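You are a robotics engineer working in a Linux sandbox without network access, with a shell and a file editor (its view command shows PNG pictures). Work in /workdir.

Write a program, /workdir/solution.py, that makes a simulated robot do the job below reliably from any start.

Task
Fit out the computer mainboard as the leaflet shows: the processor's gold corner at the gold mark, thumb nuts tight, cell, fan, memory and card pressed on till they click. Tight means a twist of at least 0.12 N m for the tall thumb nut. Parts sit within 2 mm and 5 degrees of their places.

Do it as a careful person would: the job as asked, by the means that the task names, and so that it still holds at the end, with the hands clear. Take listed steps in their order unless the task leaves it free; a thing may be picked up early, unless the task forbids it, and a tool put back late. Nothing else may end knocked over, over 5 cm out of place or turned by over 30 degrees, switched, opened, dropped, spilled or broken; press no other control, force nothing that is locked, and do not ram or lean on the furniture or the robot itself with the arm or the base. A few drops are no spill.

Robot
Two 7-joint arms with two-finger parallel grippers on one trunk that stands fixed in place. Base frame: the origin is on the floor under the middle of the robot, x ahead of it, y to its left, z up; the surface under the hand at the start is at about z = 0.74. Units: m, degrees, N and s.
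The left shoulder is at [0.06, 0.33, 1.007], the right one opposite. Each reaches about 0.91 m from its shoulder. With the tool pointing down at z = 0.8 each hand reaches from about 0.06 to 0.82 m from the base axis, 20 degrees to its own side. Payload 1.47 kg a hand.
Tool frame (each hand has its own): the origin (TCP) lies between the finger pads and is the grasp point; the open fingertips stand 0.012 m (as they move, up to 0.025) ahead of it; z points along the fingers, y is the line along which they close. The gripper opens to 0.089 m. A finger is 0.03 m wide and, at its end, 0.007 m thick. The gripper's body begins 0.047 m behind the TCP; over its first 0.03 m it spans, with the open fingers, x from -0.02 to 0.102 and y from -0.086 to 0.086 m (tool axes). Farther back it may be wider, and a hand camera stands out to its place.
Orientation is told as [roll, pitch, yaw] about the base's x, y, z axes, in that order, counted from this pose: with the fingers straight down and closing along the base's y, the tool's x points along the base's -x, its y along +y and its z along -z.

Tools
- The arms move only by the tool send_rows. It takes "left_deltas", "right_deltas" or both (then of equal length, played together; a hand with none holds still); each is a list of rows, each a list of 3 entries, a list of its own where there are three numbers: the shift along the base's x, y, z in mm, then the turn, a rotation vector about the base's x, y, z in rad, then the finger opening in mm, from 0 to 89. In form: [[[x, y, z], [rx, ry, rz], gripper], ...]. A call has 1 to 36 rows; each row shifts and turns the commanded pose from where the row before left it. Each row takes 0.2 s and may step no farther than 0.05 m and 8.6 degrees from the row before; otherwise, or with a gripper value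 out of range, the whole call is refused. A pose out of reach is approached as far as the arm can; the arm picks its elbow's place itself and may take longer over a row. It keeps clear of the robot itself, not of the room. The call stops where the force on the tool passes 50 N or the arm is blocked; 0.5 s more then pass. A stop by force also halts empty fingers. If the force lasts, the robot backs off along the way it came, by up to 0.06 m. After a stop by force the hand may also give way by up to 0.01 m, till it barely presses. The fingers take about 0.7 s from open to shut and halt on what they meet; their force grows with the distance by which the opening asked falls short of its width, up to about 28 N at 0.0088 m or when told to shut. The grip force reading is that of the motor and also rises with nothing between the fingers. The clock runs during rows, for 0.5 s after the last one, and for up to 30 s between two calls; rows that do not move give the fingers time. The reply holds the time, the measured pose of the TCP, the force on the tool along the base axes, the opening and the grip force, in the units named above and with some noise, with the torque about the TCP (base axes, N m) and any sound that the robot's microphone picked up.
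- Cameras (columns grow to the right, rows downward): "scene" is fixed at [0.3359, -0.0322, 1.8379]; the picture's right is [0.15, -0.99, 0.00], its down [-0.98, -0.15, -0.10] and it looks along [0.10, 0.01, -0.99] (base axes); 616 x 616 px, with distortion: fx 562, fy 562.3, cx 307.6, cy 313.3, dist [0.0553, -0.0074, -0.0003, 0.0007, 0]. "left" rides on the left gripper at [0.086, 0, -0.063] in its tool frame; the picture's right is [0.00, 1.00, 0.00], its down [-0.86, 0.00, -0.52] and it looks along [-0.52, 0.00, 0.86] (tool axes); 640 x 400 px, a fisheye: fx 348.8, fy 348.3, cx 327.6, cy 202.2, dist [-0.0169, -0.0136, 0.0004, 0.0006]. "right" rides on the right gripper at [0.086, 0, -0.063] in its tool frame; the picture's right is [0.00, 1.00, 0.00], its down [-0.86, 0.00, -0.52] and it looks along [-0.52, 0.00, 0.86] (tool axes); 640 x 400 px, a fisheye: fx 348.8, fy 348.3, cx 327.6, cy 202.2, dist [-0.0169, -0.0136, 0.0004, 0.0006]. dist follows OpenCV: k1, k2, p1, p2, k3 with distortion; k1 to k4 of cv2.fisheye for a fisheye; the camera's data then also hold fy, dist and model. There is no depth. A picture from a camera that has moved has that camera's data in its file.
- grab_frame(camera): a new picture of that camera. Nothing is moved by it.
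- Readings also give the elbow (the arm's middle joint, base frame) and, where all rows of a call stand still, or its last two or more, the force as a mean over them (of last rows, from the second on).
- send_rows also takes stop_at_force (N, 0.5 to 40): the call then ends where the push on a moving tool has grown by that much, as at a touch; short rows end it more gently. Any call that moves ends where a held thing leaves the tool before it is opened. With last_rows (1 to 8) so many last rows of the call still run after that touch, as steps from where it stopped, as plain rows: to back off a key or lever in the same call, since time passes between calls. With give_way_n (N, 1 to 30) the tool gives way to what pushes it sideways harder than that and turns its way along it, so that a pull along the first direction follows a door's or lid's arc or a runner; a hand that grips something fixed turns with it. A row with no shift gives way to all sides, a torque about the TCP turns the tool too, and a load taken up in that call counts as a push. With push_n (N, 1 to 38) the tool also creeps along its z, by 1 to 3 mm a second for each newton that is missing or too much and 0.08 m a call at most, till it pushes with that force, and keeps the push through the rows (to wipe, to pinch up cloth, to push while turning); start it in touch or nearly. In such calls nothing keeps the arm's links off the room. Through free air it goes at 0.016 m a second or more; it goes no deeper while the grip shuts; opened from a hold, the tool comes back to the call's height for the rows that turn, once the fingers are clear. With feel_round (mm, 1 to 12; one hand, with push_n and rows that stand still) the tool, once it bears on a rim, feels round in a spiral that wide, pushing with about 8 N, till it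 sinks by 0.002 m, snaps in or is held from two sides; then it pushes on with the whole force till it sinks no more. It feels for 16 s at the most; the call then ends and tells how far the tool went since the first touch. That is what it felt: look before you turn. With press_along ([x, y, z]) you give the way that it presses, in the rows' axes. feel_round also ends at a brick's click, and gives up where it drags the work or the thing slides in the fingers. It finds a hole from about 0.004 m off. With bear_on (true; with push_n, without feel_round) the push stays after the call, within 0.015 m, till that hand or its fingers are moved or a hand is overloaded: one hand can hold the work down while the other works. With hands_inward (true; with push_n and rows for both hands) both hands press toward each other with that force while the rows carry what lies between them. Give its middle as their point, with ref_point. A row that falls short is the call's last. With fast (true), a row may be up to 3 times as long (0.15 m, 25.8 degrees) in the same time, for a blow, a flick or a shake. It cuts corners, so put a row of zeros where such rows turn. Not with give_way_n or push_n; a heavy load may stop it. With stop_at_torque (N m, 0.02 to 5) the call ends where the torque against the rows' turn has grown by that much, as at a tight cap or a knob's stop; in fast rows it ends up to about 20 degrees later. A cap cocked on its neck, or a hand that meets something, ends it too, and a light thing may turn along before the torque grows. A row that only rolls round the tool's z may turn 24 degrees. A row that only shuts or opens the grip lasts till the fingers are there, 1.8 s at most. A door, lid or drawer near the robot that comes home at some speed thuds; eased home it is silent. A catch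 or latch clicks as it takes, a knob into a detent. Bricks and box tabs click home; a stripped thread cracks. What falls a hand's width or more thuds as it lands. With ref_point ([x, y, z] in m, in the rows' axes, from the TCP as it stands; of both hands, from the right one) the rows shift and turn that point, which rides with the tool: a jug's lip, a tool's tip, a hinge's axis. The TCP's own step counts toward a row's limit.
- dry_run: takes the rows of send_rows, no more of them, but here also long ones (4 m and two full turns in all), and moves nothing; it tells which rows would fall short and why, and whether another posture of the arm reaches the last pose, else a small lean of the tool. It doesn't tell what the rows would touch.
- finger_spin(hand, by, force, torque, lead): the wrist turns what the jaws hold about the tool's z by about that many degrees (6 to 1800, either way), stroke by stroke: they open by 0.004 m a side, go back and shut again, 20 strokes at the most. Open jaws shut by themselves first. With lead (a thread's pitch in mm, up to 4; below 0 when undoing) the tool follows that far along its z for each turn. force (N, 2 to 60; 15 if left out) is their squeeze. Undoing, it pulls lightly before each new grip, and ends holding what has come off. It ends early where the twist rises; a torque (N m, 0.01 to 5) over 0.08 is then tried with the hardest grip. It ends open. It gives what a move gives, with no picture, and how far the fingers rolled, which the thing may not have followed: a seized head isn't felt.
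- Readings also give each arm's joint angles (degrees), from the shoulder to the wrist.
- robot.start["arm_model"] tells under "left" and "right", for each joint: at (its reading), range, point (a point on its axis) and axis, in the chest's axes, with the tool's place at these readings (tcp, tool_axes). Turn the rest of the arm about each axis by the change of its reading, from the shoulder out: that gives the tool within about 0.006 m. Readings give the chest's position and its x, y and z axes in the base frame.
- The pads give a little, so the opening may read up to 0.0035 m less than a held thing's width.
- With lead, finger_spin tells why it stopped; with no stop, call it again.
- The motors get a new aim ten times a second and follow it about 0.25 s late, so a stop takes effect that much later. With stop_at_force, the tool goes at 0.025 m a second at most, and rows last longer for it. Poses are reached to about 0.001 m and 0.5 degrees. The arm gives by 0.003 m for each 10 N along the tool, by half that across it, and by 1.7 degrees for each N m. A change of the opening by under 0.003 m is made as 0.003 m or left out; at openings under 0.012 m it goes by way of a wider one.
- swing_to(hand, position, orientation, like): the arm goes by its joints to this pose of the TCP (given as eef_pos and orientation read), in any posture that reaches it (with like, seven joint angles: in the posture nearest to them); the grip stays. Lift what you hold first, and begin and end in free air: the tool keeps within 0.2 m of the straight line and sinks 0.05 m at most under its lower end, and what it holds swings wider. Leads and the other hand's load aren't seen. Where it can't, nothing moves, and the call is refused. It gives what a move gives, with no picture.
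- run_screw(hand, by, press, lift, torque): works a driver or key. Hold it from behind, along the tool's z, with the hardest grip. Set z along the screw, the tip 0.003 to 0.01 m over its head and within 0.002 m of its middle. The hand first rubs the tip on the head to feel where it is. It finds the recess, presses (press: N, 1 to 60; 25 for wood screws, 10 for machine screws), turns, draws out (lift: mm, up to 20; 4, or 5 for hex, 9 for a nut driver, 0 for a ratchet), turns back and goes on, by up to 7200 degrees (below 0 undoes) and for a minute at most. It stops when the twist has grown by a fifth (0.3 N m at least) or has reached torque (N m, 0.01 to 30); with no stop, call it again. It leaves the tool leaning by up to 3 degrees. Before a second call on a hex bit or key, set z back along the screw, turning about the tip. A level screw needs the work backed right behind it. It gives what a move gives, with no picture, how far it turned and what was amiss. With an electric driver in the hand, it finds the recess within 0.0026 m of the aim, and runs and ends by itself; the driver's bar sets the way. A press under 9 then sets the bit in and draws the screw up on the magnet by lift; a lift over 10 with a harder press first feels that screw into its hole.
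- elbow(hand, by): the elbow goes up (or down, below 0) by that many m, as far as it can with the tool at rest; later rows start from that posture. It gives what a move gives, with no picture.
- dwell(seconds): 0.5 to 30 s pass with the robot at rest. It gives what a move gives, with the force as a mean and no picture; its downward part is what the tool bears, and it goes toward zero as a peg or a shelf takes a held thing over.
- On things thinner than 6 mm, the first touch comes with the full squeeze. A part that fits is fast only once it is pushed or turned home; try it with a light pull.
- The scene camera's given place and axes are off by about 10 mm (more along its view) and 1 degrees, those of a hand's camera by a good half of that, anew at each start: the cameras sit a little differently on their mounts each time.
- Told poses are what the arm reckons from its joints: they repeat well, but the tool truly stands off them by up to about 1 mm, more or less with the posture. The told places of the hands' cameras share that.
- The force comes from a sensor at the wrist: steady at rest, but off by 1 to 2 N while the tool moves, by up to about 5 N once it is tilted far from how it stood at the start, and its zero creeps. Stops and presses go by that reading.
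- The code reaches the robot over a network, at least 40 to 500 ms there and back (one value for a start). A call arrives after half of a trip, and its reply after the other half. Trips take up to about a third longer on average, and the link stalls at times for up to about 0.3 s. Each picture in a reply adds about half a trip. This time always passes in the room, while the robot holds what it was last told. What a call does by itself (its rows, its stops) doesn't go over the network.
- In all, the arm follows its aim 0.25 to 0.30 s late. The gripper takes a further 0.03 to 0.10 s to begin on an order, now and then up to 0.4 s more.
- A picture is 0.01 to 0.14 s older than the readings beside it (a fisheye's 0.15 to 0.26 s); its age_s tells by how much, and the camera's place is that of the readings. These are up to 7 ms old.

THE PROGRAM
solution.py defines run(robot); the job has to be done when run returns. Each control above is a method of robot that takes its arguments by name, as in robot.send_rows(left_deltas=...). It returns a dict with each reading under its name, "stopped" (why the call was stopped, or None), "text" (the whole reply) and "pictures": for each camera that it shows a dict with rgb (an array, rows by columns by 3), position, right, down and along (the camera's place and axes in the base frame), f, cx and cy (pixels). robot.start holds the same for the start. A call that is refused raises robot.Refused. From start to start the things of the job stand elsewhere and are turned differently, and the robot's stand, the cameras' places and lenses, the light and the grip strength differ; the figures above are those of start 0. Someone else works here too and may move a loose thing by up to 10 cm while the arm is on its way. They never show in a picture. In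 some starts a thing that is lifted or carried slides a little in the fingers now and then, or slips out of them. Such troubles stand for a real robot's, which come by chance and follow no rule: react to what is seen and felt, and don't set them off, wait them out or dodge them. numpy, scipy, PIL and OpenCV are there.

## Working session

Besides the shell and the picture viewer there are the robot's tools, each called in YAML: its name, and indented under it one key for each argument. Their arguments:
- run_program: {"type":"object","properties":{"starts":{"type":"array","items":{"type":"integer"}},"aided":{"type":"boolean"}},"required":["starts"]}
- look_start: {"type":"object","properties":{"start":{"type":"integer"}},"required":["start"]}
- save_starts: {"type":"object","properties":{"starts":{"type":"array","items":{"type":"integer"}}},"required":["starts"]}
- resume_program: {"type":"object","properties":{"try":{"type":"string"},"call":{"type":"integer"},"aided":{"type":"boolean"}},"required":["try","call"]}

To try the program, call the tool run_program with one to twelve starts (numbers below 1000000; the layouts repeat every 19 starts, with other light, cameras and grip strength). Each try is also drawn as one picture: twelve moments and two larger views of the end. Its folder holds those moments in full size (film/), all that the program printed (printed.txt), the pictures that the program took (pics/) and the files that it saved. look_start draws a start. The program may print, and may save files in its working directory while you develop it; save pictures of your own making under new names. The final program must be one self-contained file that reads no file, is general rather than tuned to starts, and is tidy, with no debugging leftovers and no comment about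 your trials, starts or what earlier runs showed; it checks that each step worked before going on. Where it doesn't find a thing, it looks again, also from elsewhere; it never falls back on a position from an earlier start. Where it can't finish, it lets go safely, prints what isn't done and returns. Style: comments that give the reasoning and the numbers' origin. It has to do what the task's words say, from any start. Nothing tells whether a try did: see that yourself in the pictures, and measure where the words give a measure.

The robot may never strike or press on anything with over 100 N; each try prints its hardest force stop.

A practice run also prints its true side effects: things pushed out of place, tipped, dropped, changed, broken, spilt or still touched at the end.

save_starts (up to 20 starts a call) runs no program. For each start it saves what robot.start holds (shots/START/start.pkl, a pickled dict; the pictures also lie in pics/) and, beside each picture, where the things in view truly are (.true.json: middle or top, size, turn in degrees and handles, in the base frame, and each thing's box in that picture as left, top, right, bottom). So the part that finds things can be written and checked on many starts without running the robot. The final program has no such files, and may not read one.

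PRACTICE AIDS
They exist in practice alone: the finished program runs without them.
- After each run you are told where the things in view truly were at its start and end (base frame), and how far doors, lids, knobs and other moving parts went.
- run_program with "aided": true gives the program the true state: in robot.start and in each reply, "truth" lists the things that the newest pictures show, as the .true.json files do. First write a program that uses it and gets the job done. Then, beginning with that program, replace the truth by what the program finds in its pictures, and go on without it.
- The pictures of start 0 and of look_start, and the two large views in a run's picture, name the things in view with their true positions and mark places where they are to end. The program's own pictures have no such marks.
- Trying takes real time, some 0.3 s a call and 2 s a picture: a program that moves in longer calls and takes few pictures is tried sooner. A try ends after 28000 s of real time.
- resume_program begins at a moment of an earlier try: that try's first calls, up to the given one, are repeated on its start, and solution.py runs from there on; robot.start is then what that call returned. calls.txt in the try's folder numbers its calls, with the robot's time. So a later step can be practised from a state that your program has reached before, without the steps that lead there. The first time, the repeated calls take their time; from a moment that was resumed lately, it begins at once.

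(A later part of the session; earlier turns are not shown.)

```bash
cd /workdir; cat src/45_calibrate.py src/50_search.py src/60_grips.py
```

```text
# ---------------------------------------------------------------------------
# Finding the board, and calibrating the hand cameras on it
# ---------------------------------------------------------------------------

LOOKING_DOWN = 31.0  # the lean at which a hand camera looks straight down


def overhead(x, y, z, yaw=0.0):
    """The tool's pose that has the camera here, looking straight down."""
    axes = hand(yaw, LOOKING_DOWN)
    return shift(*(np.array([x, y, z]) - place_of(axes @ STATED_MOUNT))) @ axes


def board_in(view):
    """The board's pose as this picture alone tells it, or None. It is the largest green thing."""
    grid = lattice(250, 950, -450, 550, 3)
    colours, shown = view.plan(at_height(grid, TABLE_Z + TRAY))
    green = shown & (colours @ GREEN > 0.06 * (colours.mean(-1) + 20))
    green = cv2.morphologyEx(green.astype(np.uint8), cv2.MORPH_CLOSE, np.ones((7, 7), np.uint8))
    count, labels, sizes, _ = cv2.connectedComponentsWithStats(green)
    if count < 2:
        return None
    middle, _, angle = cv2.minAreaRect(grid[labels == 1 + sizes[1:, 4].argmax()].astype(np.float32))
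    fits = [refine(BOARD, [view], shift(*middle, TABLE_Z + TRAY) @ turn(z=angle + 90 * quarter), [8, 8, 15, 1, 1, 4],
                   (12, 8, 5, 3, 2)) for quarter in range(4)]
    pose, agreement = max(fits, key=lambda fit: fit[1])
    return pose if agreement > 0.45 else None


def board_near(view, pose, radius):
    """The board's pose in a picture whose camera may be off by this radius, or None."""
    offsets = lattice(-radius, radius, -radius, radius, 2).reshape(-1, 2)
    best = offsets[np.argsort(-sweep(BOARD, view, pose, offsets, 2.5))[[0, 4, 12]]]
    fits = [refine(BOARD, [view], shift(*offset) @ pose, [4, 4, 8, 1, 1, 2], (10, 6, 4, 3, 2)) for offset in best]
    pose, agreement = max(fits, key=lambda fit: fit[1])
    return pose if agreement > 0.45 else None


def hand_and_eye(sightings, board):
    """The mount and the board's level pose that explain these pairs of a tool pose and the
    board's pose in the camera's frame."""
    corners = at_height(np.array(square(0, 0, 80), float), 0.0)

    def misses(x):
        mount, pose = STATED_MOUNT @ step(x[:6]), board @ step([*x[6:9], 0, 0, x[9]])
        return np.concatenate([(apply(tool @ mount @ seen, corners) - apply(pose, corners)).ravel()
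                               for tool, seen in sightings] + [x[:3] / 8, x[3:6] / 0.8])

    x = least_squares(misses, np.zeros(10), loss='soft_l1').x
    return STATED_MOUNT @ step(x[:6]), board @ step([*x[6:9], 0, 0, x[9]])


def polish(camera, views, board):
    """Fits the camera's mount and the board's place on the table to the edges in all these pictures."""
    mount = camera.mount

    def flat(x):
        return board @ step([*x[6:9], 0, 0, x[9]])

    sightings = [(view, BOARD, lambda x, tool=view.tool: inv(tool @ mount @ step(x[:6])) @ flat(x)) for view in views]
    x, counts = adjust(sightings, [3, 3, 3, 0.5, 0.5, 0.5, 3, 3, 0, 1], (6, 4, 3, 2))
    camera.mount = mount @ step(x[:6])
    return flat(x), share(counts)


def levelled(board):
    """The board's pose, put flat on the table."""
    return shift(*board[:2, 3], TABLE_Z + TRAY) @ turn(z=yaw_of(board))


def colour_balance(views, board):
    """The gains that make the rim of the board's steel tray the slightly bluish grey that it is."""
    rim = [place for along in range(-90, 91, 6) for side in (-102, 102) for place in ((along, side), (side, along))]
    rim = apply(board, at_height(np.array(rim, float), -9.0))
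    colour = np.median(np.concatenate([view.colours(rim) for view in views]), 0)
    return np.float32(colour.mean() / colour * [0.98, 0.99, 1.03])


def bare_spots(views, board):
    """Places on the table before the board, those with the plainest surroundings first."""
    grid = at_height(lattice(-260, -100, -140, 140, 2) + board[:2, 3], TABLE_Z)
    clutter = np.inf
    for view in views:
        colours, shown = view.plan(grid)
        edges = norm(cv2.morphologyEx(colours, cv2.MORPH_GRADIENT, np.ones((3, 3))), axis=-1)
        edges = np.where(shown, edges, 1000).astype(np.float32)
        clutter = np.minimum(clutter, cv2.dilate(edges, np.ones((33, 33)), borderValue=1000))
    return grid[::8, ::8].reshape(-1, 3)[np.argsort(clutter[::8, ::8].ravel())]




# ---------------------------------------------------------------------------
# Finding things
# ---------------------------------------------------------------------------


class Rest:
    """A way for a thing to lie. The pose counts from the support under the thing's middle, and
    it may be turned by any of the yaws. It tilts by about the wobble, as on a peg or a mat's edge.
    What has fallen among other things may be propped up at any height, and tilt much more."""

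    def __init__(self, pose=np.eye(4), yaws=(0, 360), wobble=0.3):
        self.pose, self.yaws, self.wobble = pose, yaws, wobble
        self.propped, self.flat = False, None

    def fallen(self, propped):
        rest = Rest(self.pose, self.yaws, 15 if propped else max(self.wobble, 6))
        rest.propped, rest.flat = propped, self
        return rest


ROUND = (0, 1)


class Kind:
    """What one sort of thing looks like. It is sought where its hue (weights and least value)
    or, without one, any edge shows densely within the window (mm). The slack (mm) sets how
    finely. A turn by the symmetry about its z leaves it as it was; round things get 15 degrees.
    A small, plain outline fits clutter rather well, so a greater share of it has to match.
    The toppled rests are only looked for after a mishap. The ends are a turn that swaps two like ends."""

    def __init__(self, name, shape, rests, symmetry, slack, window, hue=None, density=0.1, share=0.35, toppled=(), ends=()):
        self.name, self.shape, self.rests, self.slack, self.share = name, shape, rests, slack, share
        self.symmetry, self.window, self.hue, self.density = symmetry, window, hue, density
        self.fallen, self.propped = ([rest.fallen(propped) for rest in (*rests, *toppled)] for propped in (False, True))
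        self.ends = [np.eye(4), *ends]
        self.turns = np.array([end @ turn(z=angle) for end in self.ends for angle in range(0, 360, symmetry)])
        corners = np.concatenate(shape.boxes)
        self.middle = (corners.min(0) + corners.max(0)) / 2
        edges = apply(rests[0].pose, shape.pieces[:, 0])
        self.radius, self.height = max(norm(edges[:, :2], axis=1)), np.median(edges[:, 2])

    def aligned(self, pose, like):
        """Of the poses that look the same as this one, the nearest to the other."""
        pose = max((pose @ end for end in self.ends), key=lambda turned: turned[:3, 2] @ like[:3, 2])
        between = pose[:3, :3].T @ like[:3, :3]
        angle = np.degrees(np.arctan2(between[1, 0] - between[0, 1], between[0, 0] + between[1, 1]))
        return pose @ turn(z=angle if self.symmetry <= 15 else self.symmetry * round(angle / self.symmetry))


class Thing:
    def __init__(self, kind, pose, rest=None, counts=(0, 0), views=()):
        self.kind, self.pose, self.rest = kind, pose, rest or kind.rests[0]
        self.views, self.looks = list(views), 0  # the pictures that show it, and how often it has been examined
        visible, matching = counts
        self.share, self.evidence = matching / max(visible, 1), matching - BY_CHANCE * visible

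    @property
    def middle(self):
        return apply(self.pose, self.kind.middle)

    @property
    def foot(self):
        """The point of its support from which its rest counts."""
        return place_of(self.pose @ inv(self.rest.pose))

    @property
    def solids(self):
        return solids(self.pose, self.kind.shape.boxes)

    def overlaps(self, others):
        return bool(others) and gaps(self.solids, np.concatenate([other.solids for other in others]), 0).min() < -2.5


def on_side(radius, height, side=90):
    return shift(z=radius) @ turn(y=side) @ shift(z=-height / 2)


BY_CHANCE = 0.33  # the share of a wrong outline that may meet edges all the same
NUT_LYING = shift(z=7.5) @ turn(y=83.6) @ shift(z=-22.5)  # on its tip and the rim of its knob
CARD_FACE_UP = shift(0, 31, 1.5) @ turn(x=90)
CARD_FACE_DOWN = shift(0, -31, 10.7) @ turn(y=4.8) @ turn(x=-90)  # on its bracket and its cooler

MAINBOARD = Kind('mainboard', BOARD, [Rest(shift(z=TRAY))], 360, 5, 60, (GREEN, 0.1))
LEAFLET = Kind('leaflet', leaflet_shape(), [Rest(LEAFLET_LEAN, (-15, 15))], 360, 5, 30)
PEG_MAT = Kind('peg mat', peg_mat_shape(), [Rest()], 360, 8, 60, (-GOLD, -0.08), 0.4)
CLIP_MAT = Kind('clip mat', clip_mat_shape(), [Rest(yaws=(0, 180))], 180, 8, 60, (-GOLD, -0.08), 0.4)
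MATS = PEG_MAT, CLIP_MAT
PROCESSOR = Kind('processor', processor_shape(), [Rest()], 360, 2.5, 45, (GREEN, 0.12), toppled=[Rest(over(4.4), (0, 90))])
CELL = Kind('cell', cell_shape(), [Rest(yaws=ROUND)], 15, 1.5, 24, density=0.2, share=0.55,
            toppled=[Rest(over(3.2), ROUND), Rest(on_side(10, 3.2), (0, 180))])
SPACER = Kind('spacer', spacer_shape(), [Rest(yaws=ROUND)], 15, 1.3, 12, density=0.3, share=0.66,
              toppled=[Rest(on_side(6, 12), (0, 180))], ends=[over(12)])
SINK = Kind('heat sink', sink_shape(), [Rest(yaws=(0, 180))], 180, 3, 50, density=0.45)
NUT = Kind('thumb nut', nut_shape(), [Rest(NUT_LYING, wobble=6), Rest(yaws=ROUND, wobble=2)], 15, 2.3, 18, density=0.3, share=0.42,
           toppled=[Rest(over(45), ROUND, 2)])
FAN = Kind('fan', fan_shape(), [Rest(yaws=(0, 90))], 90, 3, 25, (BLUE, 0.25), toppled=[Rest(over(15), (0, 90)), Rest(on_side(28, 15))])
STICK = Kind('memory stick', stick_shape(), [Rest(wobble=3)], 360, 3, 25, (RED, 0.5), share=0.42,
             toppled=[Rest(on_side(3.4, 33.5, side)) for side in (90, -90)])
CARD = Kind('card', card_shape(), [Rest(CARD_FACE_UP, wobble=5), Rest(CARD_FACE_DOWN, wobble=5)], 360, 3.5, 35, (BLUE, 0.25))

SIDEWAYS = 240  # farther to the side of a camera, things are too small and too much hidden
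CLOSE_BY = 12  # the radius within which a thing is sought finely, where it has been seen before


def level(z):
    """A floor that has this height everywhere."""
    return lambda place: z


def promising(kind, view, centre, radius, z, pitch):
    """The places round the centre where this picture may show the middle of such a thing."""
    eye = view.pose[:2, 3]
    if norm(centre - eye) > radius + SIDEWAYS:
        return np.zeros((0, 2))
    low = np.maximum(centre - radius, eye - SIDEWAYS) - kind.window
    high = np.minimum(centre + radius, eye + SIDEWAYS) + kind.window
    grid = lattice(low[0], high[0], low[1], high[1], pitch)
    points = at_height(grid, z + kind.height)
    colours, shown = view.plan(points)
    brightness, density = colours.mean(-1) + 20, kind.density
    if view.changed is not None:
        cue, density = view.is_new(view.pixels(apply(inv(view.pose), points))) > 0, 0.4
    elif kind.hue is None:
        cue = norm(cv2.morphologyEx(colours, cv2.MORPH_GRADIENT, np.ones((3, 3))), axis=-1) > 0.2 * brightness
    else:
        cue = colours @ kind.hue[0] > kind.hue[1] * brightness
    cue &= cv2.erode(np.uint8(shown), np.ones((3, 3))) > 0
    window = int(kind.window / pitch) | 1
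    dense = (cv2.blur(np.float32(cue), (window, window)) > density) | (radius <= CLOSE_BY)
    return grid[dense & shown & (norm(grid - centre, axis=-1) <= radius) & (norm(grid - eye, axis=-1) <= SIDEWAYS)]


def guesses(kind, rests, view, centre, radius, floor):
    """Rough poses of such a thing round the centre, each with its score."""
    slack = kind.slack / 2 if radius <= CLOSE_BY else kind.slack
    places = promising(kind, view, centre[:2], radius, floor(centre), 1.5 * slack)
    tiles = np.floor(places / np.clip(1.8 * kind.radius, 15, 100))
    for tile in np.unique(tiles, axis=0):
        here = places[(tiles == tile).all(1)]
        middle = here.mean(0)
        support = shift(*middle, floor(middle))
        for rest in rests:
            for yaw in np.arange(*rest.yaws, np.degrees(1.7 * slack / kind.radius)):
                pose = support @ turn(z=yaw) @ rest.pose
                scores = sweep(kind.shape, view, pose, here - middle, slack)
                yield scores.max(), Thing(kind, shift(*(here[scores.argmax()] - middle)) @ pose, rest)


def fitted_to(views, guess, floor, older=()):
    """The thing near the guess that best fits the nearest three pictures and the older ones, or None."""
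    kind, rest, foot, pose = guess.kind, guess.rest, guess.foot, guess.pose
    eyes = sorted((v for v in views if v.shows(apply(inv(v.pose), foot), fingers=False)),
                  key=lambda view: norm(place_of(view.pose) - foot))[:3] + list(older)
    if not eyes:
        return None
    if not rest.propped:
        # The guess slides along the line of sight onto the support that is really under it.
        sight = foot - place_of(eyes[0].pose)
        pose = shift(*sight * (floor(foot) - foot[2]) / sight[2]) @ pose
    lift = 0.6 + 0.4 * rest.wobble
    pose, _ = refine(kind.shape, eyes, pose, [8, 8, lift, rest.wobble, rest.wobble, 10], (int(4 + 2 * kind.slack), 5, 3, 2))
    visible, matching = np.sum([matches(view, kind.shape, inv(view.pose) @ pose) for view in eyes], 0)
    # A few edges match anywhere, so at least two thirds of one whole outline are asked for.
    visible = max(visible, 0.67 * len(kind.shape.seen_from(apply(inv(pose), place_of(eyes[0].pose)))))
    return Thing(kind, pose, rest, (visible, matching), eyes) if matching > BY_CHANCE * visible else None


def best_of(things):
    return max(filter(None, things), key=lambda thing: thing.evidence, default=None)


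def search(kind, rests, views, floor, known, centre, radius, last_seen=None, older=()):
    """The best match of this kind round the centre, clear of the known things, or None."""
    taken = [thing for thing in known if thing.kind not in MATS or kind in MATS]
    views = [view.without(taken) for view in views]
    rough = [scored for view in views for scored in guesses(kind, rests, view, centre, radius, floor)]
    tried = [last_seen] if last_seen else []
    for rest in rests:  # each gets its turn, as a simple outline scores higher by chance
        enough = len(tried) + 4 + 6 // len(rests)
        for _, guess in sorted((scored for scored in rough if scored[1].rest is rest), key=lambda scored: -scored[0])[:200]:
            if len(tried) < enough and not any(alike(guess, other) for other in tried) and not guess.overlaps(taken):
                tried.append(guess)

    def best_fit(candidates):
        fits = (fitted_to(views, guess, floor, older) for guess in candidates)
        return best_of(fit for fit in fits if fit and not fit.overlaps(taken))

    # A fit can catch on a highlight or a shadow, so it is begun again from all round.
    found = best_fit(tried)
    for size in 0.8, 2.2, 2.2, 0.8:
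        if found and (size < 1 or found.share < 0.75):
            nudged = [Thing(kind, shift(*nudge) @ found.pose, found.rest) for nudge in circle(0, 0, size * kind.slack, 6)]
            found = best_of([found, best_fit(nudged)])
    # What has fallen shows its plainer sides, and may be partly hidden.
    return found if found and found.share > kind.share * (0.9 if found.rest.flat else 1) else None


def shows_plus(cell):
    """Whether the face of the cell that is up has the dark plus sign in its middle."""
    face = cell.pose if cell.pose[2, 2] > 0 else cell.pose @ over(3.2)
    shades = []
    for view in cell.views[:2]:
        middle, ring = (view.colours(apply(face, at_height(circle(0, 0, radius, 8), 3.2))).mean(-1) for radius in (0.5, 6.5))
        if len(middle) and len(ring):
            shades.append(middle.min() / np.median(ring))
    return min(shades, default=0) < 0.87


def alike(a, b):
    return a.rest is b.rest and norm(a.middle - b.middle) < 3 * a.kind.slack and apart(a.pose, b.pose)[1] < 20


# ---------------------------------------------------------------------------
# Ways to hold the parts
# ---------------------------------------------------------------------------


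def gripper(opening, width=None):
    """The hand as boxes in the tool's frame, for all openings between these two."""
    width = opening if width is None else width
    tip, inner, outer = max(tip_z(opening), tip_z(width)), width / 2, opening / 2
    finger = [box(-16, 16, inner, outer + 7, tip - 6, tip), box(-16, 16, inner, outer + 14, tip - 48, tip - 6),
              box(-20, 20, inner, outer + 45, -65, -25)]
    body = [box(-20, 20, -52, 52, -65, -47), box(-38, 38, -52, 52, -130, -65), box(30, 106, -22, 22, -130, -47),
            box(-45, 45, -45, 45, -290, -130)]
    return finger + [opposite(b) for b in finger] + body


# What a grip is good for: fitting the part, offering it to the other hand, or only shifting it.
# A makeshift holds less of the part, and is for getting it out of a tight place.
FIT, OFFER, SHIFT, MAKESHIFT = range(4)


class Grip:
    """The tool's pose in a part's frame. The jaws come in open by the play beyond the part's
    width. With feel, the fingertips go down till they touch, as there is little to take."""

    def __init__(self, pose, width, play, use, cost, feel):
        self.pose, self.width, self.play, self.use, self.cost, self.feel = pose, width, play, use, cost, feel
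        self.open, self.release = width + play, width + min(play, 7)
        self.shut = max(width - 10, 0)  # 8.8 mm short of the width gives the full force


def pinches(frame, yaws, leans, width, rise, play=12, use=FIT, cost=0.0, feel=False):
    """Grips from above the frame, with the lowest corner of the pads at the height of its origin.
    Leaning lengthens the arm's reach, but the pads then overlap the part, which rises above their
    corner, only in a wedge. That wedge's centre is put over the origin."""
    for yaw, lean in itertools.product(yaws, leans):
        ahead = np.clip(rise / 3 / np.tan(np.radians(lean + 1e-3)), 4, 15)
        before, after = frame @ turn(z=yaw), shift(x=-ahead) @ hand(0, lean) @ shift(15, 0, -tip_z(width))
        yield Grip(before @ after, width, play, use, cost + lean / 6, feel)
        for aside in (0,) if lean else (0, -7, 7, -12, 12):
            pose = before @ shift(aside, 0, min(0.3 * rise, 2.5)) @ after
            yield Grip(pose, width, min(play, 6), MAKESHIFT, cost + lean / 6 + abs(aside) / 9, feel)


LEANS = 0, 8, 16, 24, 32, 40
ALONG_X, ALONG_Y, ALL_ROUND = (0, 180), (90, 270), (0, 90, 180, 270)
ON_SIDE, OTHER_SIDE, CARD_FACE, CARD_BACK = turn(y=-90), turn(y=90), turn(x=-90), turn(x=90)
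GRIPS = {
    # By its lid, with the fingertips on the green rim, so that they stay clear of the socket.
    # Where its edges stand free, it can be taken by them, from either side.
    PROCESSOR: [*pinches(shift(z=1.7), ALL_ROUND, LEANS[:3], 30.2, 2.7, play=4, feel=True),
                *pinches(shift(z=-2.5), ALL_ROUND, LEANS[:2], 37.5, 6, use=SHIFT),
                *pinches(over(3.3), ALL_ROUND, LEANS[:2], 37.5, 6, use=OFFER)],
    # Two hands can hold the cell's rim at once if one of them uses only a corner of its pads.
    CELL: [*pinches(shift(z=0.5), [0], LEANS[:2], 20, 2.7), *pinches(shift(z=0.3), [0], LEANS[2:5], 20, 2.7, use=SHIFT),
           *pinches(shift(3, 0, -2.5), [0], LEANS[4:], 20, 2.7, use=SHIFT), *pinches(over(2.7), [0], LEANS[:1], 20, 2.7, use=OFFER)],
    # A toppled spacer is offered at the very edge of the pads, which leaves its other end free.
    SPACER: [*pinches(shift(z=5), [0], LEANS, 12, 7), *pinches(shift(z=8), [0], LEANS[:2], 12, 4, play=6, cost=4),
             *(grip for grip in pinches(shift(z=-10.5) @ ON_SIDE @ shift(z=-4), ALONG_X, LEANS[:1], 12, 10, 10, OFFER) if grip.use == OFFER),
             *pinches(shift(z=6) @ ON_SIDE @ shift(z=-4), ALL_ROUND, LEANS, 12, 10, 10, SHIFT)],
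    SINK: [*pinches(shift(z=16), (0, 90), LEANS[:4], 55.5, 17, play=14)],
    # The knob is taken above the heat sink's pins. A lying nut is taken by its shaft, or failing
    # that by its knob or end to end, to be laid down at a better place.
    NUT: [*pinches(shift(z=35.5), [0], LEANS[:4], 17.7, 9.5, play=8.5),
          *pinches(shift(z=10) @ ON_SIDE @ shift(z=-3.8), ALONG_X, LEANS, 9.8, 8.7, 16, OFFER, feel=True),
          *pinches(shift(z=16) @ ON_SIDE @ shift(z=-3.8), ALONG_X, LEANS, 9.8, 8.7, 12, OFFER, 1, feel=True),
          *pinches(over(18), [0], LEANS[:4], 9.8, 18, 16, OFFER),
          *pinches(shift(z=39) @ ON_SIDE @ shift(z=-4), ALONG_X, LEANS, 17.7, 12, 12, SHIFT),
          *pinches(shift(z=22.5) @ ON_SIDE @ shift(z=-2.5), ALONG_Y, LEANS, 45, 7, 14, SHIFT)],
    FAN: [*pinches(shift(z=3), [0], LEANS[:4], 55.8, 12, play=16),
          *(grip for frame in (over(12), shift(z=7.5) @ ON_SIDE @ shift(z=6)) for grip in pinches(frame, ALONG_X, LEANS[:3], 55.8, 12, 16, OFFER))],
    # Only the thin ends of the fingers fit between two sticks on the board. A stick that lies
    # flat is taken by its edges, near an end so as to leave its middle to the other hand.
    STICK: [*pinches(shift(z=25), ALONG_Y, range(0, 33, 4), 6.8, 8.5, play=14),
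            *pinches(shift(z=28), ALONG_Y, range(0, 33, 4), 6.8, 5.5, play=14, cost=0.5),
            *(grip for side in (ON_SIDE, OTHER_SIDE) for y, use in ((-42, OFFER), (42, OFFER), (0, SHIFT))
              for grip in pinches(shift(0, y, 16.75) @ side @ shift(z=-2.4), ALONG_Y, LEANS[:3], 33.5, 5.8, 12, use, feel=True))],
    # The card is fitted by its cooler and picked up by its port or, face down, by its edges.
    CARD: [*pinches(shift(8.3, 3.85, 35), ALONG_X, LEANS[:3], 9.3, 13, play=16),
           *pinches(shift(-47.6, 2.8, 30.6) @ CARD_FACE, ALONG_Y, LEANS[:4], 19.4, 11, 12, OFFER),
           *pinches(shift(-39, 4, 30.6) @ CARD_FACE, ALONG_X, LEANS[:1], 17.1, 9, 12, OFFER, 2),
           *pinches(shift(8.3, 3, 34.2) @ CARD_FACE, ALONG_X, LEANS[:4], 27.9, 5.5, 12, SHIFT),
           *pinches(shift(8.3, 3.2, 34.2) @ CARD_FACE, ALONG_Y, LEANS[:4], 35.8, 5.3, 10, SHIFT),
           *pinches(shift(-38, 4.5, 26.2) @ CARD_BACK, ALONG_X, LEANS[:1], 52.4, 5, 14, OFFER)],
}
# The shut fingers, set on top of the cell.
FINGERTIPS = [grip for grip in pinches(shift(z=3.2), [0], LEANS[:3], 0, 0.1, play=0) if grip.use == FIT]
```

```bash
cd /workdir; cat src/70_plan.py
```

```text
# ---------------------------------------------------------------------------
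# What is where, and how a part gets to its place
# ---------------------------------------------------------------------------


class Scene:
    def __init__(self):
        self.board = None
        self.things = []  # all that lies about
        self.mounted = []  # the kind of each fitted part, and its pose on the board
        self.snags = []  # the tool's poses at which a grip has failed

    def fitted(self):
        return [Thing(kind, self.board @ place) for kind, place in self.mounted]

    def known(self, but=None):
        if self.board is None:
            return []
        return [Thing(MAINBOARD, self.board), *self.fitted(), *(thing for thing in self.things if thing is not but)]

    def loose(self, kind):
        return [thing for thing in self.things if thing.kind is kind]

    def solids(self, but=None):
        table = solids(shift(z=TABLE_Z), [box(-2000, 2000, -2000, 2000, -1000, 0)])
        return np.concatenate([table, *(thing.solids for thing in self.known(but))])

    def floor(self, place):
        """The height of the table, board, mat or pedestal at this place. Pegs and clips carry nothing."""
        z = TABLE_Z + TRAY * (np.abs(apply(inv(self.board), [*place[:2], TABLE_Z])[:2]).max() < 96)
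        for mat in (thing for thing in self.things if thing.kind in MATS):
            x, y, _ = apply(inv(mat.pose), [*place[:2], TABLE_Z])
            for low, high in mat.kind.shape.boxes:
                if min((high - low)[:2]) > 11 and low[0] - 2 < x < high[0] + 2 and low[1] - 2 < y < high[1] + 2:
                    z = max(z, TABLE_Z + high[2])
        return z

    def settle(self, thing):
        """Corrects what the pictures tell badly of a part: its tilt, which side is up, and its height."""
        kind, rest = thing.kind, thing.rest
        if rest.flat:
            support = shift(*thing.foot) @ turn(z=yaw_of(thing.pose @ inv(rest.pose)))
            flat = fitted_to([], Thing(kind, support @ rest.pose, rest.flat), self.floor, thing.views)
            if flat and flat.share > thing.share - 0.07:
                thing.pose = flat.pose
        if rest.flat and kind is CELL and abs(thing.pose[2, 2]) > 0.5 and shows_plus(thing) != (thing.pose[2, 2] > 0):
            rests = kind.propped if rest.propped else kind.fallen
            thing.pose, thing.rest = thing.pose @ over(3.2), rests[int(thing.pose[2, 2] > 0)]
        supports = self.solids()[:2]
        thing.pose = shift(z=np.clip(-gaps(thing.solids, supports).min() - 0.3, 0, 4)) @ thing.pose
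        return thing


def effort(arm, tools, boxes, obstacles):
    """How awkward each of these tool poses is for work from above; infinite where impossible."""
    cost = np.full(len(tools), np.inf)
    upright = np.flatnonzero((tools[:, 2, 2] < -0.65) & (np.abs(tools[:, 2, 1]) < 0.25))
    if not len(upright):
        return cost
    tools = tools[upright]
    # The arm also has to come in from above, and to have some reach left for corrections.
    above = tools.copy()
    above[:, :3, 3] += 6 * unit((tools[:, :3, 3] - arm.chain.shoulder) * [1, 1, 0]) + HOVER * UP
    joints = arm.chain.solve([tools, above]).reshape(2, -1, 7)
    stretched = np.maximum(40 - joints[..., 3].min(0), 0) / 15
    wound_up = np.maximum(np.abs(joints[0, :, 6]) - 100, 0) / 50
    room = gaps(solids(tools, boxes), obstacles, 4).min(1)
    tight = np.sum((4 - room) ** 2, 1) / 4
    # The wrist keeps clear of the other arm, and of the wall on the right.
    wrists = tools[:, :2, 3] - 250 * tools[:, :2, 2]
    barred = (room.min(1) < 0) | (wrists[:, 1] < np.minimum(tools[:, 1, 3], -350) - 20)
    for name, parking in PARKING.items():
        barred |= (name != arm.name) & (norm(wrists - parking[:2, 3], axis=1) < 220)
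    cost[upright] = np.where(barred | np.isnan(stretched), np.inf, stretched + wound_up + tight + 15 * np.abs(tools[:, 2, 1]))
    return cost


def choices(arms, kind, poses, grips, obstacles, releasing=False, snags=()):
    """For each arm and grip that can do it, the least effort to hold a part at one of these
    poses, and that pose, turned by whichever of the part's symmetries suits."""
    poses = (np.array(poses)[:, None] @ kind.turns).reshape(-1, 4, 4)
    best = {}
    for arm, grip in itertools.product(arms, grips):
        tools = poses @ grip.pose
        cost = effort(arm, tools, gripper(grip.release if releasing else grip.open, grip.width), obstacles)
        for snag in snags:  # what has failed is rather tried from another side
            cost += 3 * ((norm(tools[:, :3, 3] - place_of(snag), axis=1) < 15) & (tools[:, :3, 1] @ snag[:3, 1] > 0.85))
        if np.isfinite(cost.min()):
            best[arm, grip] = cost.min() + grip.cost, poses[cost.argmin()]
    return best


def meeting(giver, offer, taker, hold, kind, obstacles):
    """The effort of the easiest hand-over, and the part's pose at it as the giver's grip and as
    the taker's counts it. The tools lean equally to both sides, each towards its own arm."""
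    holds = kind.turns @ hold.pose
    between = gaps(solids(holds, gripper(hold.open, hold.width)), solids(offer.pose, gripper(offer.open, offer.width)), 10)
    room = between.min((1, 2))
    best = np.inf, None, None
    if room.max() < 2:
        return best
    own, other = offer.pose[:3, 2], holds[:, :3, 2]
    across = unit(own - other) * (1 if giver.name == 'right' else -1)
    down = unit(np.cross(np.cross(across, own + other - 0.01 * offer.pose[:3, 0]), across))
    upright = np.tile(np.eye(4), (len(holds), 1, 1))
    upright[:, :3, :3] = np.stack([np.cross(across, -down), across, -down], 1)
    upright[:, :3, 3] = -np.einsum('nij,nj->ni', upright[:, :3, :3], (holds[:, :3, 3] + place_of(offer.pose)) / 2)
    # Before the board's near edge both arms reach well, and nothing would fall on the board.
    for extra, (x, z, yaw) in enumerate(itertools.product((420, 470), (850, 900), (0, 25, -25))):
        poses = shift(x, 0, z) @ turn(z=yaw) @ upright
        cost = np.where(room < 2, np.inf, (10 - room) / 4 + extra / 10)
        for arm, tools, grip in (giver, poses @ offer.pose, offer), (taker, poses @ holds, hold):
            joints = arm.chain.solve([tools, tools @ shift(z=-80)]).reshape(2, -1, 7)
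            cost += np.nan_to_num(np.maximum(np.abs(joints[..., 6]).max(0) - 100, 0) / 50, nan=np.inf)
            cost[gaps(solids(tools, gripper(grip.open)), obstacles).min((1, 2)) < 20] = np.inf
        if cost.min() < best[0]:
            best = cost.min(), poses[cost.argmin()], poses[cost.argmin()] @ kind.turns[cost.argmin()]
        if best[0] < (10 - room.max()) / 4 + 1:
            break
    return best


class Plan:
    """A part is taken at the start by an arm with a grip, perhaps handed over, and put down at
    the goal: its place on the board if the plan is final, else a better place on the table."""

    def __init__(self, cost, arm, grip, start, goal, handover=None, final=True):
        self.cost, self.arm, self.grip, self.start, self.goal = cost, arm, grip, start, goal
        self.handover, self.final = handover, final


def direct_plan(kind, takes, puts, obstacles):
    """The easiest plan that joins one of the ways to take a part to one of those to fit it."""
    best = Plan(np.inf, *[None] * 4)
    for (arm, grip), (cost, start) in sorted(takes.items(), key=lambda item: item[1][0]):
        for (other, hold), (more, goal) in sorted(puts.items(), key=lambda item: item[1][0]):
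            if cost + more >= best.cost:
                break
            if other is arm and hold is grip:
                best = Plan(cost + more, arm, grip, start, goal)
            elif other is not arm and grip.use == OFFER:
                passing, given, taken = meeting(arm, grip, other, hold, kind, obstacles)
                if cost + more + passing < best.cost:
                    best = Plan(cost + more + passing, arm, grip, start, goal, (hold, given, taken))
    return best


def free_spots(scene, but):
    """Places on the table within easy reach of both arms, those with the most room first."""
    spots = at_height(lattice(340, 560, -240, 240, 20).reshape(-1, 2), TABLE_Z)
    probes = solids([shift(*spot) for spot in spots], [box(-1, 1, -1, 1, 1, 3)])
    room = gaps(probes, scene.solids(but)[1:], 90).min((1, 2))
    return spots[np.argsort(norm(spots[:, :2] - (440, 0), axis=1) / 20 - room)]


def resting_place(scene, arm):
    """A pose in which the arm can lay down what it holds: as such a part lies, or else on its foot."""
    kind, spot = arm.load.kind, shift(*free_spots(scene, None)[0])
    for rest in [rest.pose for rest in kind.fallen] + [np.eye(4)]:
        poses = np.array([spot @ turn(z=yaw) @ rest @ turned for yaw in range(0, 360, 30) for turned in kind.turns])
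        cost = effort(arm, shift(z=4) @ poses @ inv(arm.load.pose), gripper(arm.grip.open, arm.grip.width), scene.solids())
        if np.isfinite(cost.min()):
            return poses[cost.argmin()]
    # It is held so askew that none of these can be had.
    upright = spot @ hand(0) @ arm.load.pose
    return shift(z=TABLE_Z - heights(solids(upright, kind.shape.boxes))[0].min()) @ upright


DETOUR = 8.0  # the effort that putting a part down and taking it anew is worth


def plan_for(scene, arms, thing, places, only_aside=False):
    """The easiest plan to get this part to one of these places on the board, or None."""
    kind, obstacles = thing.kind, scene.solids(but=thing)
    grips = [grip for grip in GRIPS[kind] if grip.use != MAKESHIFT]
    spot = shift(*free_spots(scene, thing)[0])
    upside_down = tilt_of(thing.pose) > 140
    if upside_down:  # it is turned over from hand to hand, and laid down to be looked at anew
        goals = [spot @ shift(z=3) @ turn(z=yaw) for yaw in range(0, kind.symmetry, 45)]
        puts = choices(arms, kind, goals, [grip for grip in grips if grip.use != OFFER and not grip.feel], obstacles)
    else:
        puts = choices(arms, kind, scene.board @ places, [grip for grip in grips if grip.use == FIT], obstacles, True)
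    for at_hand in grips, [grip for grip in GRIPS[kind] if grip.use == MAKESHIFT]:
        takes = choices(arms, kind, [thing.pose], at_hand, obstacles, snags=scene.snags)
        best = direct_plan(kind, {} if only_aside else takes, puts, obstacles)
        best.final = not upside_down
        for (arm, grip), (cost, start) in sorted(takes.items(), key=lambda item: item[1][0])[:3]:
            if cost + DETOUR >= best.cost:
                break
            # The part keeps the side up that it has.
            lying = thing.rest.pose @ inv(thing.pose) @ start
            for yaw in range(0, 360, 45):
                goal = spot @ turn(z=yaw) @ lying
                down = effort(arm, np.array([shift(z=0.5) @ goal @ grip.pose]), gripper(grip.open, grip.width), obstacles)[0]
                if cost + down + DETOUR < best.cost:
                    onward = direct_plan(kind, choices(arms, kind, [goal], grips, obstacles), puts, obstacles)
                    # An upright stick would fall over on the table, which costs a hand-over.
                    total = cost + down + onward.cost + DETOUR * (3 if kind is STICK and tilt_of(goal) < 45 else 1)
                    if total < best.cost:
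                        best = Plan(total, arm, grip, start, goal, final=False)
        if np.isfinite(best.cost):
            return best
    return None


def nudge_for(scene, arms, thing):
    """The best way to push a part that no hand can take, or to tip it over, with a fingertip:
    the arm, its opening, and the tool's first and last pose. None if there is no way."""
    obstacles = scene.solids(but=thing)
    bottom, top = np.min(heights(thing.solids)), np.max(heights(thing.solids))
    walls = obstacles[heights(obstacles)[1] > bottom + 4]
    best, back = (np.inf, None), np.arange(2, 110, 2.0)
    for bearing in range(0, 360, 15):
        ahead = turn(z=bearing)[:3, 0]
        path = np.array([shift(*by * ahead) @ thing.pose for by in range(0, 31, 5)])
        room = gaps(solids(path, thing.kind.shape.boxes), walls, 20).min((1, 2))
        steps = np.cumprod(room > min(room[0], 0) - 1).sum() - 1
        if steps < 2:
            continue
        for yaw, opening, z in itertools.product(ALL_ROUND, (0, 40, WIDE_OPEN), (bottom + 1.5, (bottom + top) / 2, top - 2.5)):
            # The fingertip is drawn back from the part's middle till it is clear of it.
            tool = shift(*thing.middle[:2], z) @ hand(bearing + yaw) @ shift(0, -(opening / 2 + 3.5) * (opening > 0), -tip_z(opening))
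            tools = np.tile(tool, (len(back), 1, 1))
            tools[:, :3, 3] -= back[:, None] * ahead
            first = tools[(gaps(solids(tools, gripper(opening)), thing.solids, 2).min((1, 2)) > 1.5).argmax()]
            way = np.array([shift(*by * ahead) @ first for by in np.linspace(0, 5 * steps + 2, 4)])
            tried = sum(apart(first, snag)[0] < 8 for snag in scene.snags)
            for arm in arms:
                if 6 * tried - room[steps] < best[0]:
                    cost = effort(arm, way, gripper(opening), obstacles).max() + 6 * tried - room[steps]
                    if cost < best[0]:
                        best = cost, (arm, opening, way[0], way[-1])
    return best[1]
```

```bash
cd /workdir; sed -n 1,330p src/80_job.py
```

```text
# ---------------------------------------------------------------------------
# The job
# ---------------------------------------------------------------------------


class Seat:
    """Where the parts of a kind go on the board, and four heights of their foot there: clear of
    all that is in the way, low enough to have entered, where it is let go, and at home.
    A part that is pressed home while it is held gets at most this push (N)."""

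    def __init__(self, places, clear, entered, release, home, push=0):
        self.places = [np.array(place, float) for place in places]
        self.clear, self.entered, self.release, self.home, self.push = clear, entered, release, home, push


# In the leaflet's order. The heights come from lowering each part till it touches. The fan clicks
# at about 19 N, a stick at 12 to 19 N and the card at 5 N; from 27 N on, they slide in the fingers.
SEATS = {
    PROCESSOR: Seat([SOCKET], 8, 6.8, 3.1, 3.1),
    CELL: Seat([HOLDER], 7, 4.2, 2.2, 1),
    SPACER: Seat(STUDS, 28.5, 20, 4, 0),
    SINK: Seat([SOCKET], 24, 12, 7.4, 7.4),
    NUT: Seat(STUDS, 28.5, 22, 18.7, 13.7),
    FAN: Seat([SOCKET], 49, 44.5, 41, 41, push=30),
    STICK: Seat([(x, 21.4) for x in MEMORY_SLOTS], 15, 10.5, 1, 1, push=21),
    CARD: Seat([(-22, CARD_SLOT)], 12, 5, 0.7, 0.7, push=21),
}

# Big and plain things come first, so that they are blanked out when the small ones are sought.
SEARCH_ORDER = LEAFLET, PEG_MAT, CLIP_MAT, STICK, CARD, FAN, SINK, PROCESSOR, NUT, CELL, SPACER
# Small parts are first sought within this distance of the peg mat, on which they are laid out.
NEAR_PEG_MAT = {PROCESSOR: 120, NUT: 270, CELL: 110, SPACER: 280}
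CONVINCING = 8  # the least evidence for a find

# Places for the hand cameras that together cover the table. The fingers hide a part of each
# picture, so when something is missing, the table is looked over again from shifted places.
SURVEY = np.array([(740, 60), (770, 400), (600, 360), (440, 420), (440, 270), (360, 120),
                   (750, -270), (600, -240), (470, -270), (440, -180), (360, -40)])
SURVEY_SHIFTS = np.array([(50, -70), (-60, 70), (0, 0)])
OVER_THE_BOARD = (-25, 75), (-25, -75), (-100, 0)  # from its middle; they look behind all its tall parts
PERCHES = 4, 16, 24, 34, 46, 58, 72  # heights over the table at which a fallen part may come to rest

# Offsets (mm) at which a part is tried in turn; the seats take a part from about 0.7 mm off.
TRIALS = [(0, 0), (0, 0), (0, 0), *circle(0, 0, 0.9, 4), *circle(0, 0, 1.8, 6)]
ATTEMPTS = 16  # for each part

PITCH = 0.8  # mm a turn; the studs are M5


class Unfinished(Exception):
    """The job can't go on."""


class Job:
    def __init__(self, robot):
        self.scene = Scene()
        self.arms = left, right = Arm(robot, 'left'), Arm(robot, 'right')
        left.partner, right.partner = right, left
        self.free = {kind: list(seat.places) for kind, seat in SEATS.items()}  # the places not yet filled
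        self.doubted = []  # finds that a closer look didn't bear out
        self.lost = []  # things to be looked for, each where it was last known to be
        self.upset = set()  # the kinds of which one may have toppled
        self.fumbles = 0  # grips that have failed in a row
        self.board_views = {}  # the board as it looked before the present kind of part was brought to it

    # -- Getting about --------------------------------------------------------

    def room(self, arm, tools):
        """The least room round the hand and its load at each of these poses."""
        obstacles = np.concatenate([self.scene.solids(), arm.partner.solids_at(arm.partner.pose)])
        return gaps(arm.solids_at(np.asarray(tools)), obstacles).min((1, 2))

    def travel(self, arm, goal):
        """Goes up, swings across at the least height that leaves room all the way, and comes down."""
        ways = []
        for z in np.arange(min(arm.pose[2, 3], goal[2, 3], 1080), 1100, 20):
            start = arm.raised(arm.pose, z)
            first, last = arm.chain.solve([start, arm.raised(goal, z)])
            if np.isfinite(last).all():
                path = np.linspace(np.where(np.isnan(first), arm.joints, first), last, 30)
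                ways.append((self.room(arm, arm.chain.forward(path)[0]).min(), start, path))
                if ways[-1][0] > 14:
                    break
        room, start, path = max(ways, key=lambda way: way[0], default=(0, None, None))
        if room > 3 and apart(start, arm.pose)[0] > 1:
            arm.move(start)
        # The robot refuses a swing that strays far from the straight line; a third of it doesn't.
        if room <= 3 or not (arm.swing(path[-1]) or all(map(arm.swing, path[9::10]))):
            raise Setback(f'the {arm.name} arm has no free way')
        arm.move(goal)

    def park(self, arm):
        if apart(arm.pose, arm.parking)[0] > 10:
            self.travel(arm, arm.parking)

    def look_down(self, x, y, z=1000.0, arm=None):
        """A picture from over this place, or from as near as the arm on that side gets."""
        arm = arm or self.arms[bool(y < 0)]
        self.park(arm.partner)
        arm.jaws = 20.0  # at this opening the fingers hide the least
        # Farther to the right, the forearm would come near the wall beside the table.
        self.travel(arm, arm.raised(overhead(np.clip(x, 330, 780), np.clip(y, -300, 560), z), 0))
        return arm.look()

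    def looks(self, places, z=1000.0, arm=None):
        """Pictures from over those of these places that can be got to, each under its place's number."""
        views = {}
        for number, place in enumerate(places):
            with contextlib.suppress(Setback):
                views[number] = self.look_down(*place, z, arm)
        return views

    # -- Calibrating ----------------------------------------------------------

    def calibrate(self, arm):
        """Finds the board, and from it how the camera really sits on this hand."""
        side = 1 if arm.name == 'left' else -1
        for x, y in (560, 30 + 40 * side), (660, 30 + 40 * side), (620, 30 - 60 * side), (520, 30 + 160 * side):
            with contextlib.suppress(Setback):
                if self.calibrate_from(arm, self.look_down(x, y, 1080, arm)):
                    return
        raise Unfinished('the mainboard was not found')

    def calibrate_from(self, arm, overview):
        board = board_in(overview)
        if board is None:
            return False
        views, sightings = [overview], [(overview.tool, inv(overview.pose) @ board)]
        arm.camera.mount, board = hand_and_eye(sightings, levelled(board))
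        self.scene.board = levelled(board)
        # Turning the tool tells where the camera sits, and shifting it tells how it is turned.
        for yaw, aside in (45, 35), (130, -35), (-130, 35), (-45, -35):
            out = board[:2, 3] + (-25, aside) - arm.chain.shoulder[:2]
            place = arm.chain.shoulder[:2] + out * min(1, 660 / norm(out))
            with contextlib.suppress(Setback):
                self.travel(arm, shift(*place, TABLE_Z + TRAY + 95) @ hand(np.degrees(np.arctan2(out[1], out[0])) + yaw))
            view = arm.look()
            seen = board_near(view, board, 24)
            if seen is not None:
                views.append(view)
                sightings.append((view.tool, inv(view.pose) @ seen))
                arm.camera.mount, board = hand_and_eye(sightings, board)
        if len(views) < 4:
            return False
        # The pictures tell heights to only about 2 mm; a touch tells them far better.
        too_high = self.touch_table(arm, bare_spots(views, board)) - TABLE_Z
        board, agreement = polish(arm.camera, views, shift(z=too_high) @ levelled(board))
        if agreement > 0.6:
            arm.camera.balance = arm.camera.balance * colour_balance(views, board)
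            arm.count_heights_from(too_high)
            self.scene.board = levelled(board)
        return agreement > 0.6

    def touch_table(self, arm, spots):
        """The table's height as this arm reads it."""
        for spot in spots[:30:6]:
            arm.jaws = 0.0
            touching = shift(*spot) @ hand(0) @ shift(z=-tip_z(0))
            self.travel(arm, shift(z=60) @ touching)
            if not arm.steer(shift(z=5) @ touching, pace=3, stop_at_force=5):
                arm.send(arm.still(12), push_n=4)
            height = arm.pose[2, 3] - tip_z(0)
            arm.move(shift(z=60) @ touching)
            if abs(height - TABLE_Z) < 2.5:  # else something lies there; the cell is the thinnest, at 3.2 mm
                return height
        return TABLE_Z

    # -- Keeping track of things ----------------------------------------------

    def missing(self, kind):
        return (len(self.free[kind]) if kind in SEATS else 1) > len(self.scene.loose(kind))

    def note(self, thing):
        """Adds a find to the scene if it is convincing, and tells whether it is."""
        convincing = thing is not None and thing.evidence > CONVINCING
        if convincing:
            self.scene.things.append(self.scene.settle(thing) if thing.kind in SEATS else thing)
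        return convincing

    def find(self, kind, views, areas):
        """Finds one more such thing on the table, in the first of these areas that has one."""
        known = self.scene.known() + [thing for thing in self.doubted if thing.kind is kind]
        rests = kind.fallen if kind in self.upset else kind.rests
        return any(self.note(search(kind, rests, views, self.scene.floor, known, *area)) for area in areas)

    def look_over_board(self):
        return self.looks(self.scene.board[:2, 3] + OVER_THE_BOARD, arm=self.arms[0])

    def find_propped(self, kind, views, known, centre, radius):
        """Finds such a part at whatever height and slant it has come to rest."""
        return self.note(best_of(search(kind, kind.propped, views, level(TABLE_Z + height), known, centre, radius) for height in PERCHES))

    def find_on_board(self, kind):
        """Finds such a part on or beside the board, where it is told from the clutter by being new."""
        views = [view.since(self.board_views[number], TABLE_Z + TRAY)
                 for number, view in self.look_over_board().items() if number in self.board_views]
        known = [thing for thing in self.scene.known() + self.doubted if thing.kind is kind]
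        return self.find_propped(kind, views, known, place_of(self.scene.board), 190)

    def survey(self, places):
        """Looks the table over from these places, and finds whatever is missing from the scene."""
        views = self.looks(places).values()
        board = place_of(self.scene.board)
        for kind in SEARCH_ORDER:
            areas = [(board + (190, 0, 0), 200)] if kind is LEAFLET else [(board, 700)]
            if kind in NEAR_PEG_MAT:
                areas[:0] = [(place_of(mat.pose), NEAR_PEG_MAT[kind] + more)
                             for mat in self.scene.loose(PEG_MAT) for more in (0, 150)]
            while self.missing(kind) and self.find(kind, views, areas):
                pass

    def seek(self, thing):
        """Looks for a thing that is no longer where it was, and may have fallen or rolled away."""
        kind, place = thing.kind, thing.middle
        self.upset.add(kind)
        if self.missing(kind) and norm(place[:2] - self.scene.board[:2, 3]) < 170:
            self.find_on_board(kind)
        if self.missing(kind):
            views = self.looks(place[:2] + [(-20, 50), (-20, -50)], 980).values()
            if not self.find(kind, views, [(place, 60), (place, 150), (place, 260)]):
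                known = [thing for thing in self.scene.known() + self.doubted if thing.kind in (kind, MAINBOARD)]
                self.find_propped(kind, views, known, place, 100)

    def close_ups(self, arm, tool):
        """Pictures from beside this grip and from over it, where the hand then stays."""
        self.park(arm.partner)
        hover = shift(z=HOVER) @ tool
        beside = (tool @ shift(*aside, -70) for aside in ((0, 45), (0, -45), (30, 0), (-30, 0)))
        self.travel(arm, next((pose for pose in beside if arm.reaches(pose)[0] and self.room(arm, [pose])[0] > 10), hover))
        views = [arm.look()]
        arm.move(shift(z=max(0, arm.aim[2, 3] - hover[2, 3])) @ hover, hover)
        return views + [arm.look()]

    def examine(self, arm, thing, tool):
        """Looks closely at the thing that is to be taken with this grip, and returns it as it really lies."""
        kind, views = thing.kind, self.close_ups(arm, tool)
        self.scene.things.remove(thing)
        known, floor, rests = self.scene.known(), self.scene.floor, kind.fallen if thing.rest.flat else kind.rests
        # What lies awkwardly shows differently from each side, so the pictures of it are gathered.
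        older = thing.views if thing.looks or thing.rest.flat else []
        if thing.rest.propped:
            alike_ones = [other for other in known if other.kind is kind]
            seen = search(kind, kind.propped, views, level(thing.foot[2]), alike_ones, thing.foot, CLOSE_BY, thing, older)
        else:
            seen = search(kind, rests, views, floor, known, thing.foot, CLOSE_BY, thing, older)
        lately = share([matches(view, kind.shape, inv(view.pose) @ seen.pose) for view in seen.views[:2]]) if seen else 0
        if lately < 0.6:
            # Someone may have moved it, by 100 mm at the most.
            far = search(kind, rests, views, floor, known, thing.foot, 130)
            moved = far and far.share > max(0.55, lately) and not (seen and alike(far, seen))
            seen = far if moved else seen if lately > 0.8 * kind.share else None
        if not seen:
            self.doubted.append(thing)
            self.lost.append(thing)
            raise Setback(f'the {kind.name} is not where it was')
        seen.looks = thing.looks + 1
        self.scene.things.append(self.scene.settle(seen))
        return seen

    def sight_board(self, arm, view):
        """Brings the board's pose up to date from this picture."""
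        bare = view.without(self.scene.fitted() + ([arm.held] if arm.load else []))
        board = levelled(self.scene.board)
        seen, agreement = refine(BOARD, [bare], board, [5, 5, 0.5, 0.1, 0.1, 3], (10, 6, 4, 3, 2))
        if agreement < 0.4:
            seen = board_near(bare, board, 110)
            if seen is None:
                raise Setback('the mainboard does not show where it was')
        self.scene.board = seen

    def sight_load(self, arm, own, foreign=None):
        """Brings the held thing's pose in the hand up to date, from this hand's picture and perhaps
        one of the other's. Returns the thing's pose as that other arm reckons it, since the two
        differ by about a millimetre."""
        shape, pads = arm.load.kind.shape, shift(z=tip_z(arm.grip.width) - 4)
        foreign = foreign and foreign.without([arm], 0)

        def fit(x, z, pitch):
            def in_tool(change):
                return pads @ step(change[:6] + (x, 0, z, 0, pitch, 0)) @ inv(pads) @ arm.load.pose

            sightings = [(own, shape, lambda change: inv(arm.camera.mount) @ in_tool(change))]
            if foreign:
                sightings.append((foreign, shape, lambda change: inv(foreign.pose) @ shift(*change[6:]) @ arm.pose @ in_tool(change)))
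            # The pads leave the thing free to slide and turn only in their own plane.
            change, counts = adjust(sightings, [1.5, 0.3, 2 if foreign else 0.7, 0.4, 2, 0.4, 0.8, 0.8, 0.8])
            return share(counts) - 0.03 * any((x, z, pitch)), in_tool(change), shift(*change[6:])

        # One picture can't tell a slide along the fingers from one across them; two can, even a long one.
        slides = [(0, 0, 0), *(5 * np.eye(3)), *(-5 * np.eye(3))] if foreign else [(0, 0, 0)]
        _, arm.load.pose, mismatch = max((fit(*slide) for slide in slides), key=lambda found: found[0])
        return mismatch @ arm.held.pose

    def show_load(self, arm):
        """Holds the part upright before the other hand's camera, which sees from the side how it sits."""
        helper, side = arm.partner, 1 if arm.name == 'right' else -1
        tool = turn(z=-yaw_of(inv(arm.load.pose))) @ inv(arm.load.pose)
        tool[:3, 3] = 450, -30 * side, 865
        self.travel(arm, tool)
        helper.jaws = 20.0
        self.travel(helper, shift(450, 95 * side, 840) @ hand(-90 * side, 65))
        self.sight_load(arm, arm.look(), helper.look())
        helper.move(helper.aim @ shift(z=-40))
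        self.park(helper)

    # -- Taking a part --------------------------------------------------------

    def easiest(self, things, only_aside=False):
        """Of these parts the one with the easiest plan, and that plan, or None."""
        best = None
        for thing in things:
            places = np.array([shift(*place, SEATS[thing.kind].release) for place in self.free[thing.kind]])
            plan = plan_for(self.scene, self.arms, thing, places, only_aside)
            if plan and (not best or plan.cost < best[1].cost):
                best = thing, plan
            if best and best[1].cost < DETOUR:
                break
        return best

    def choose(self, kind):
        """The part of this kind that is easiest to fit, or else one that is in its way, and its
        plan. Without a plan, the part is to be nudged."""
        for again, offset in enumerate([None, *SURVEY_SHIFTS]):
            if again:
                # What can't even be nudged may be a false find, so at first it is passed over.
                self.doubted = self.doubted + self.scene.loose(kind) if again == 1 else []
                self.scene.things = [thing for thing in self.scene.things if thing.kind is not kind]
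                if kind in self.upset:
```

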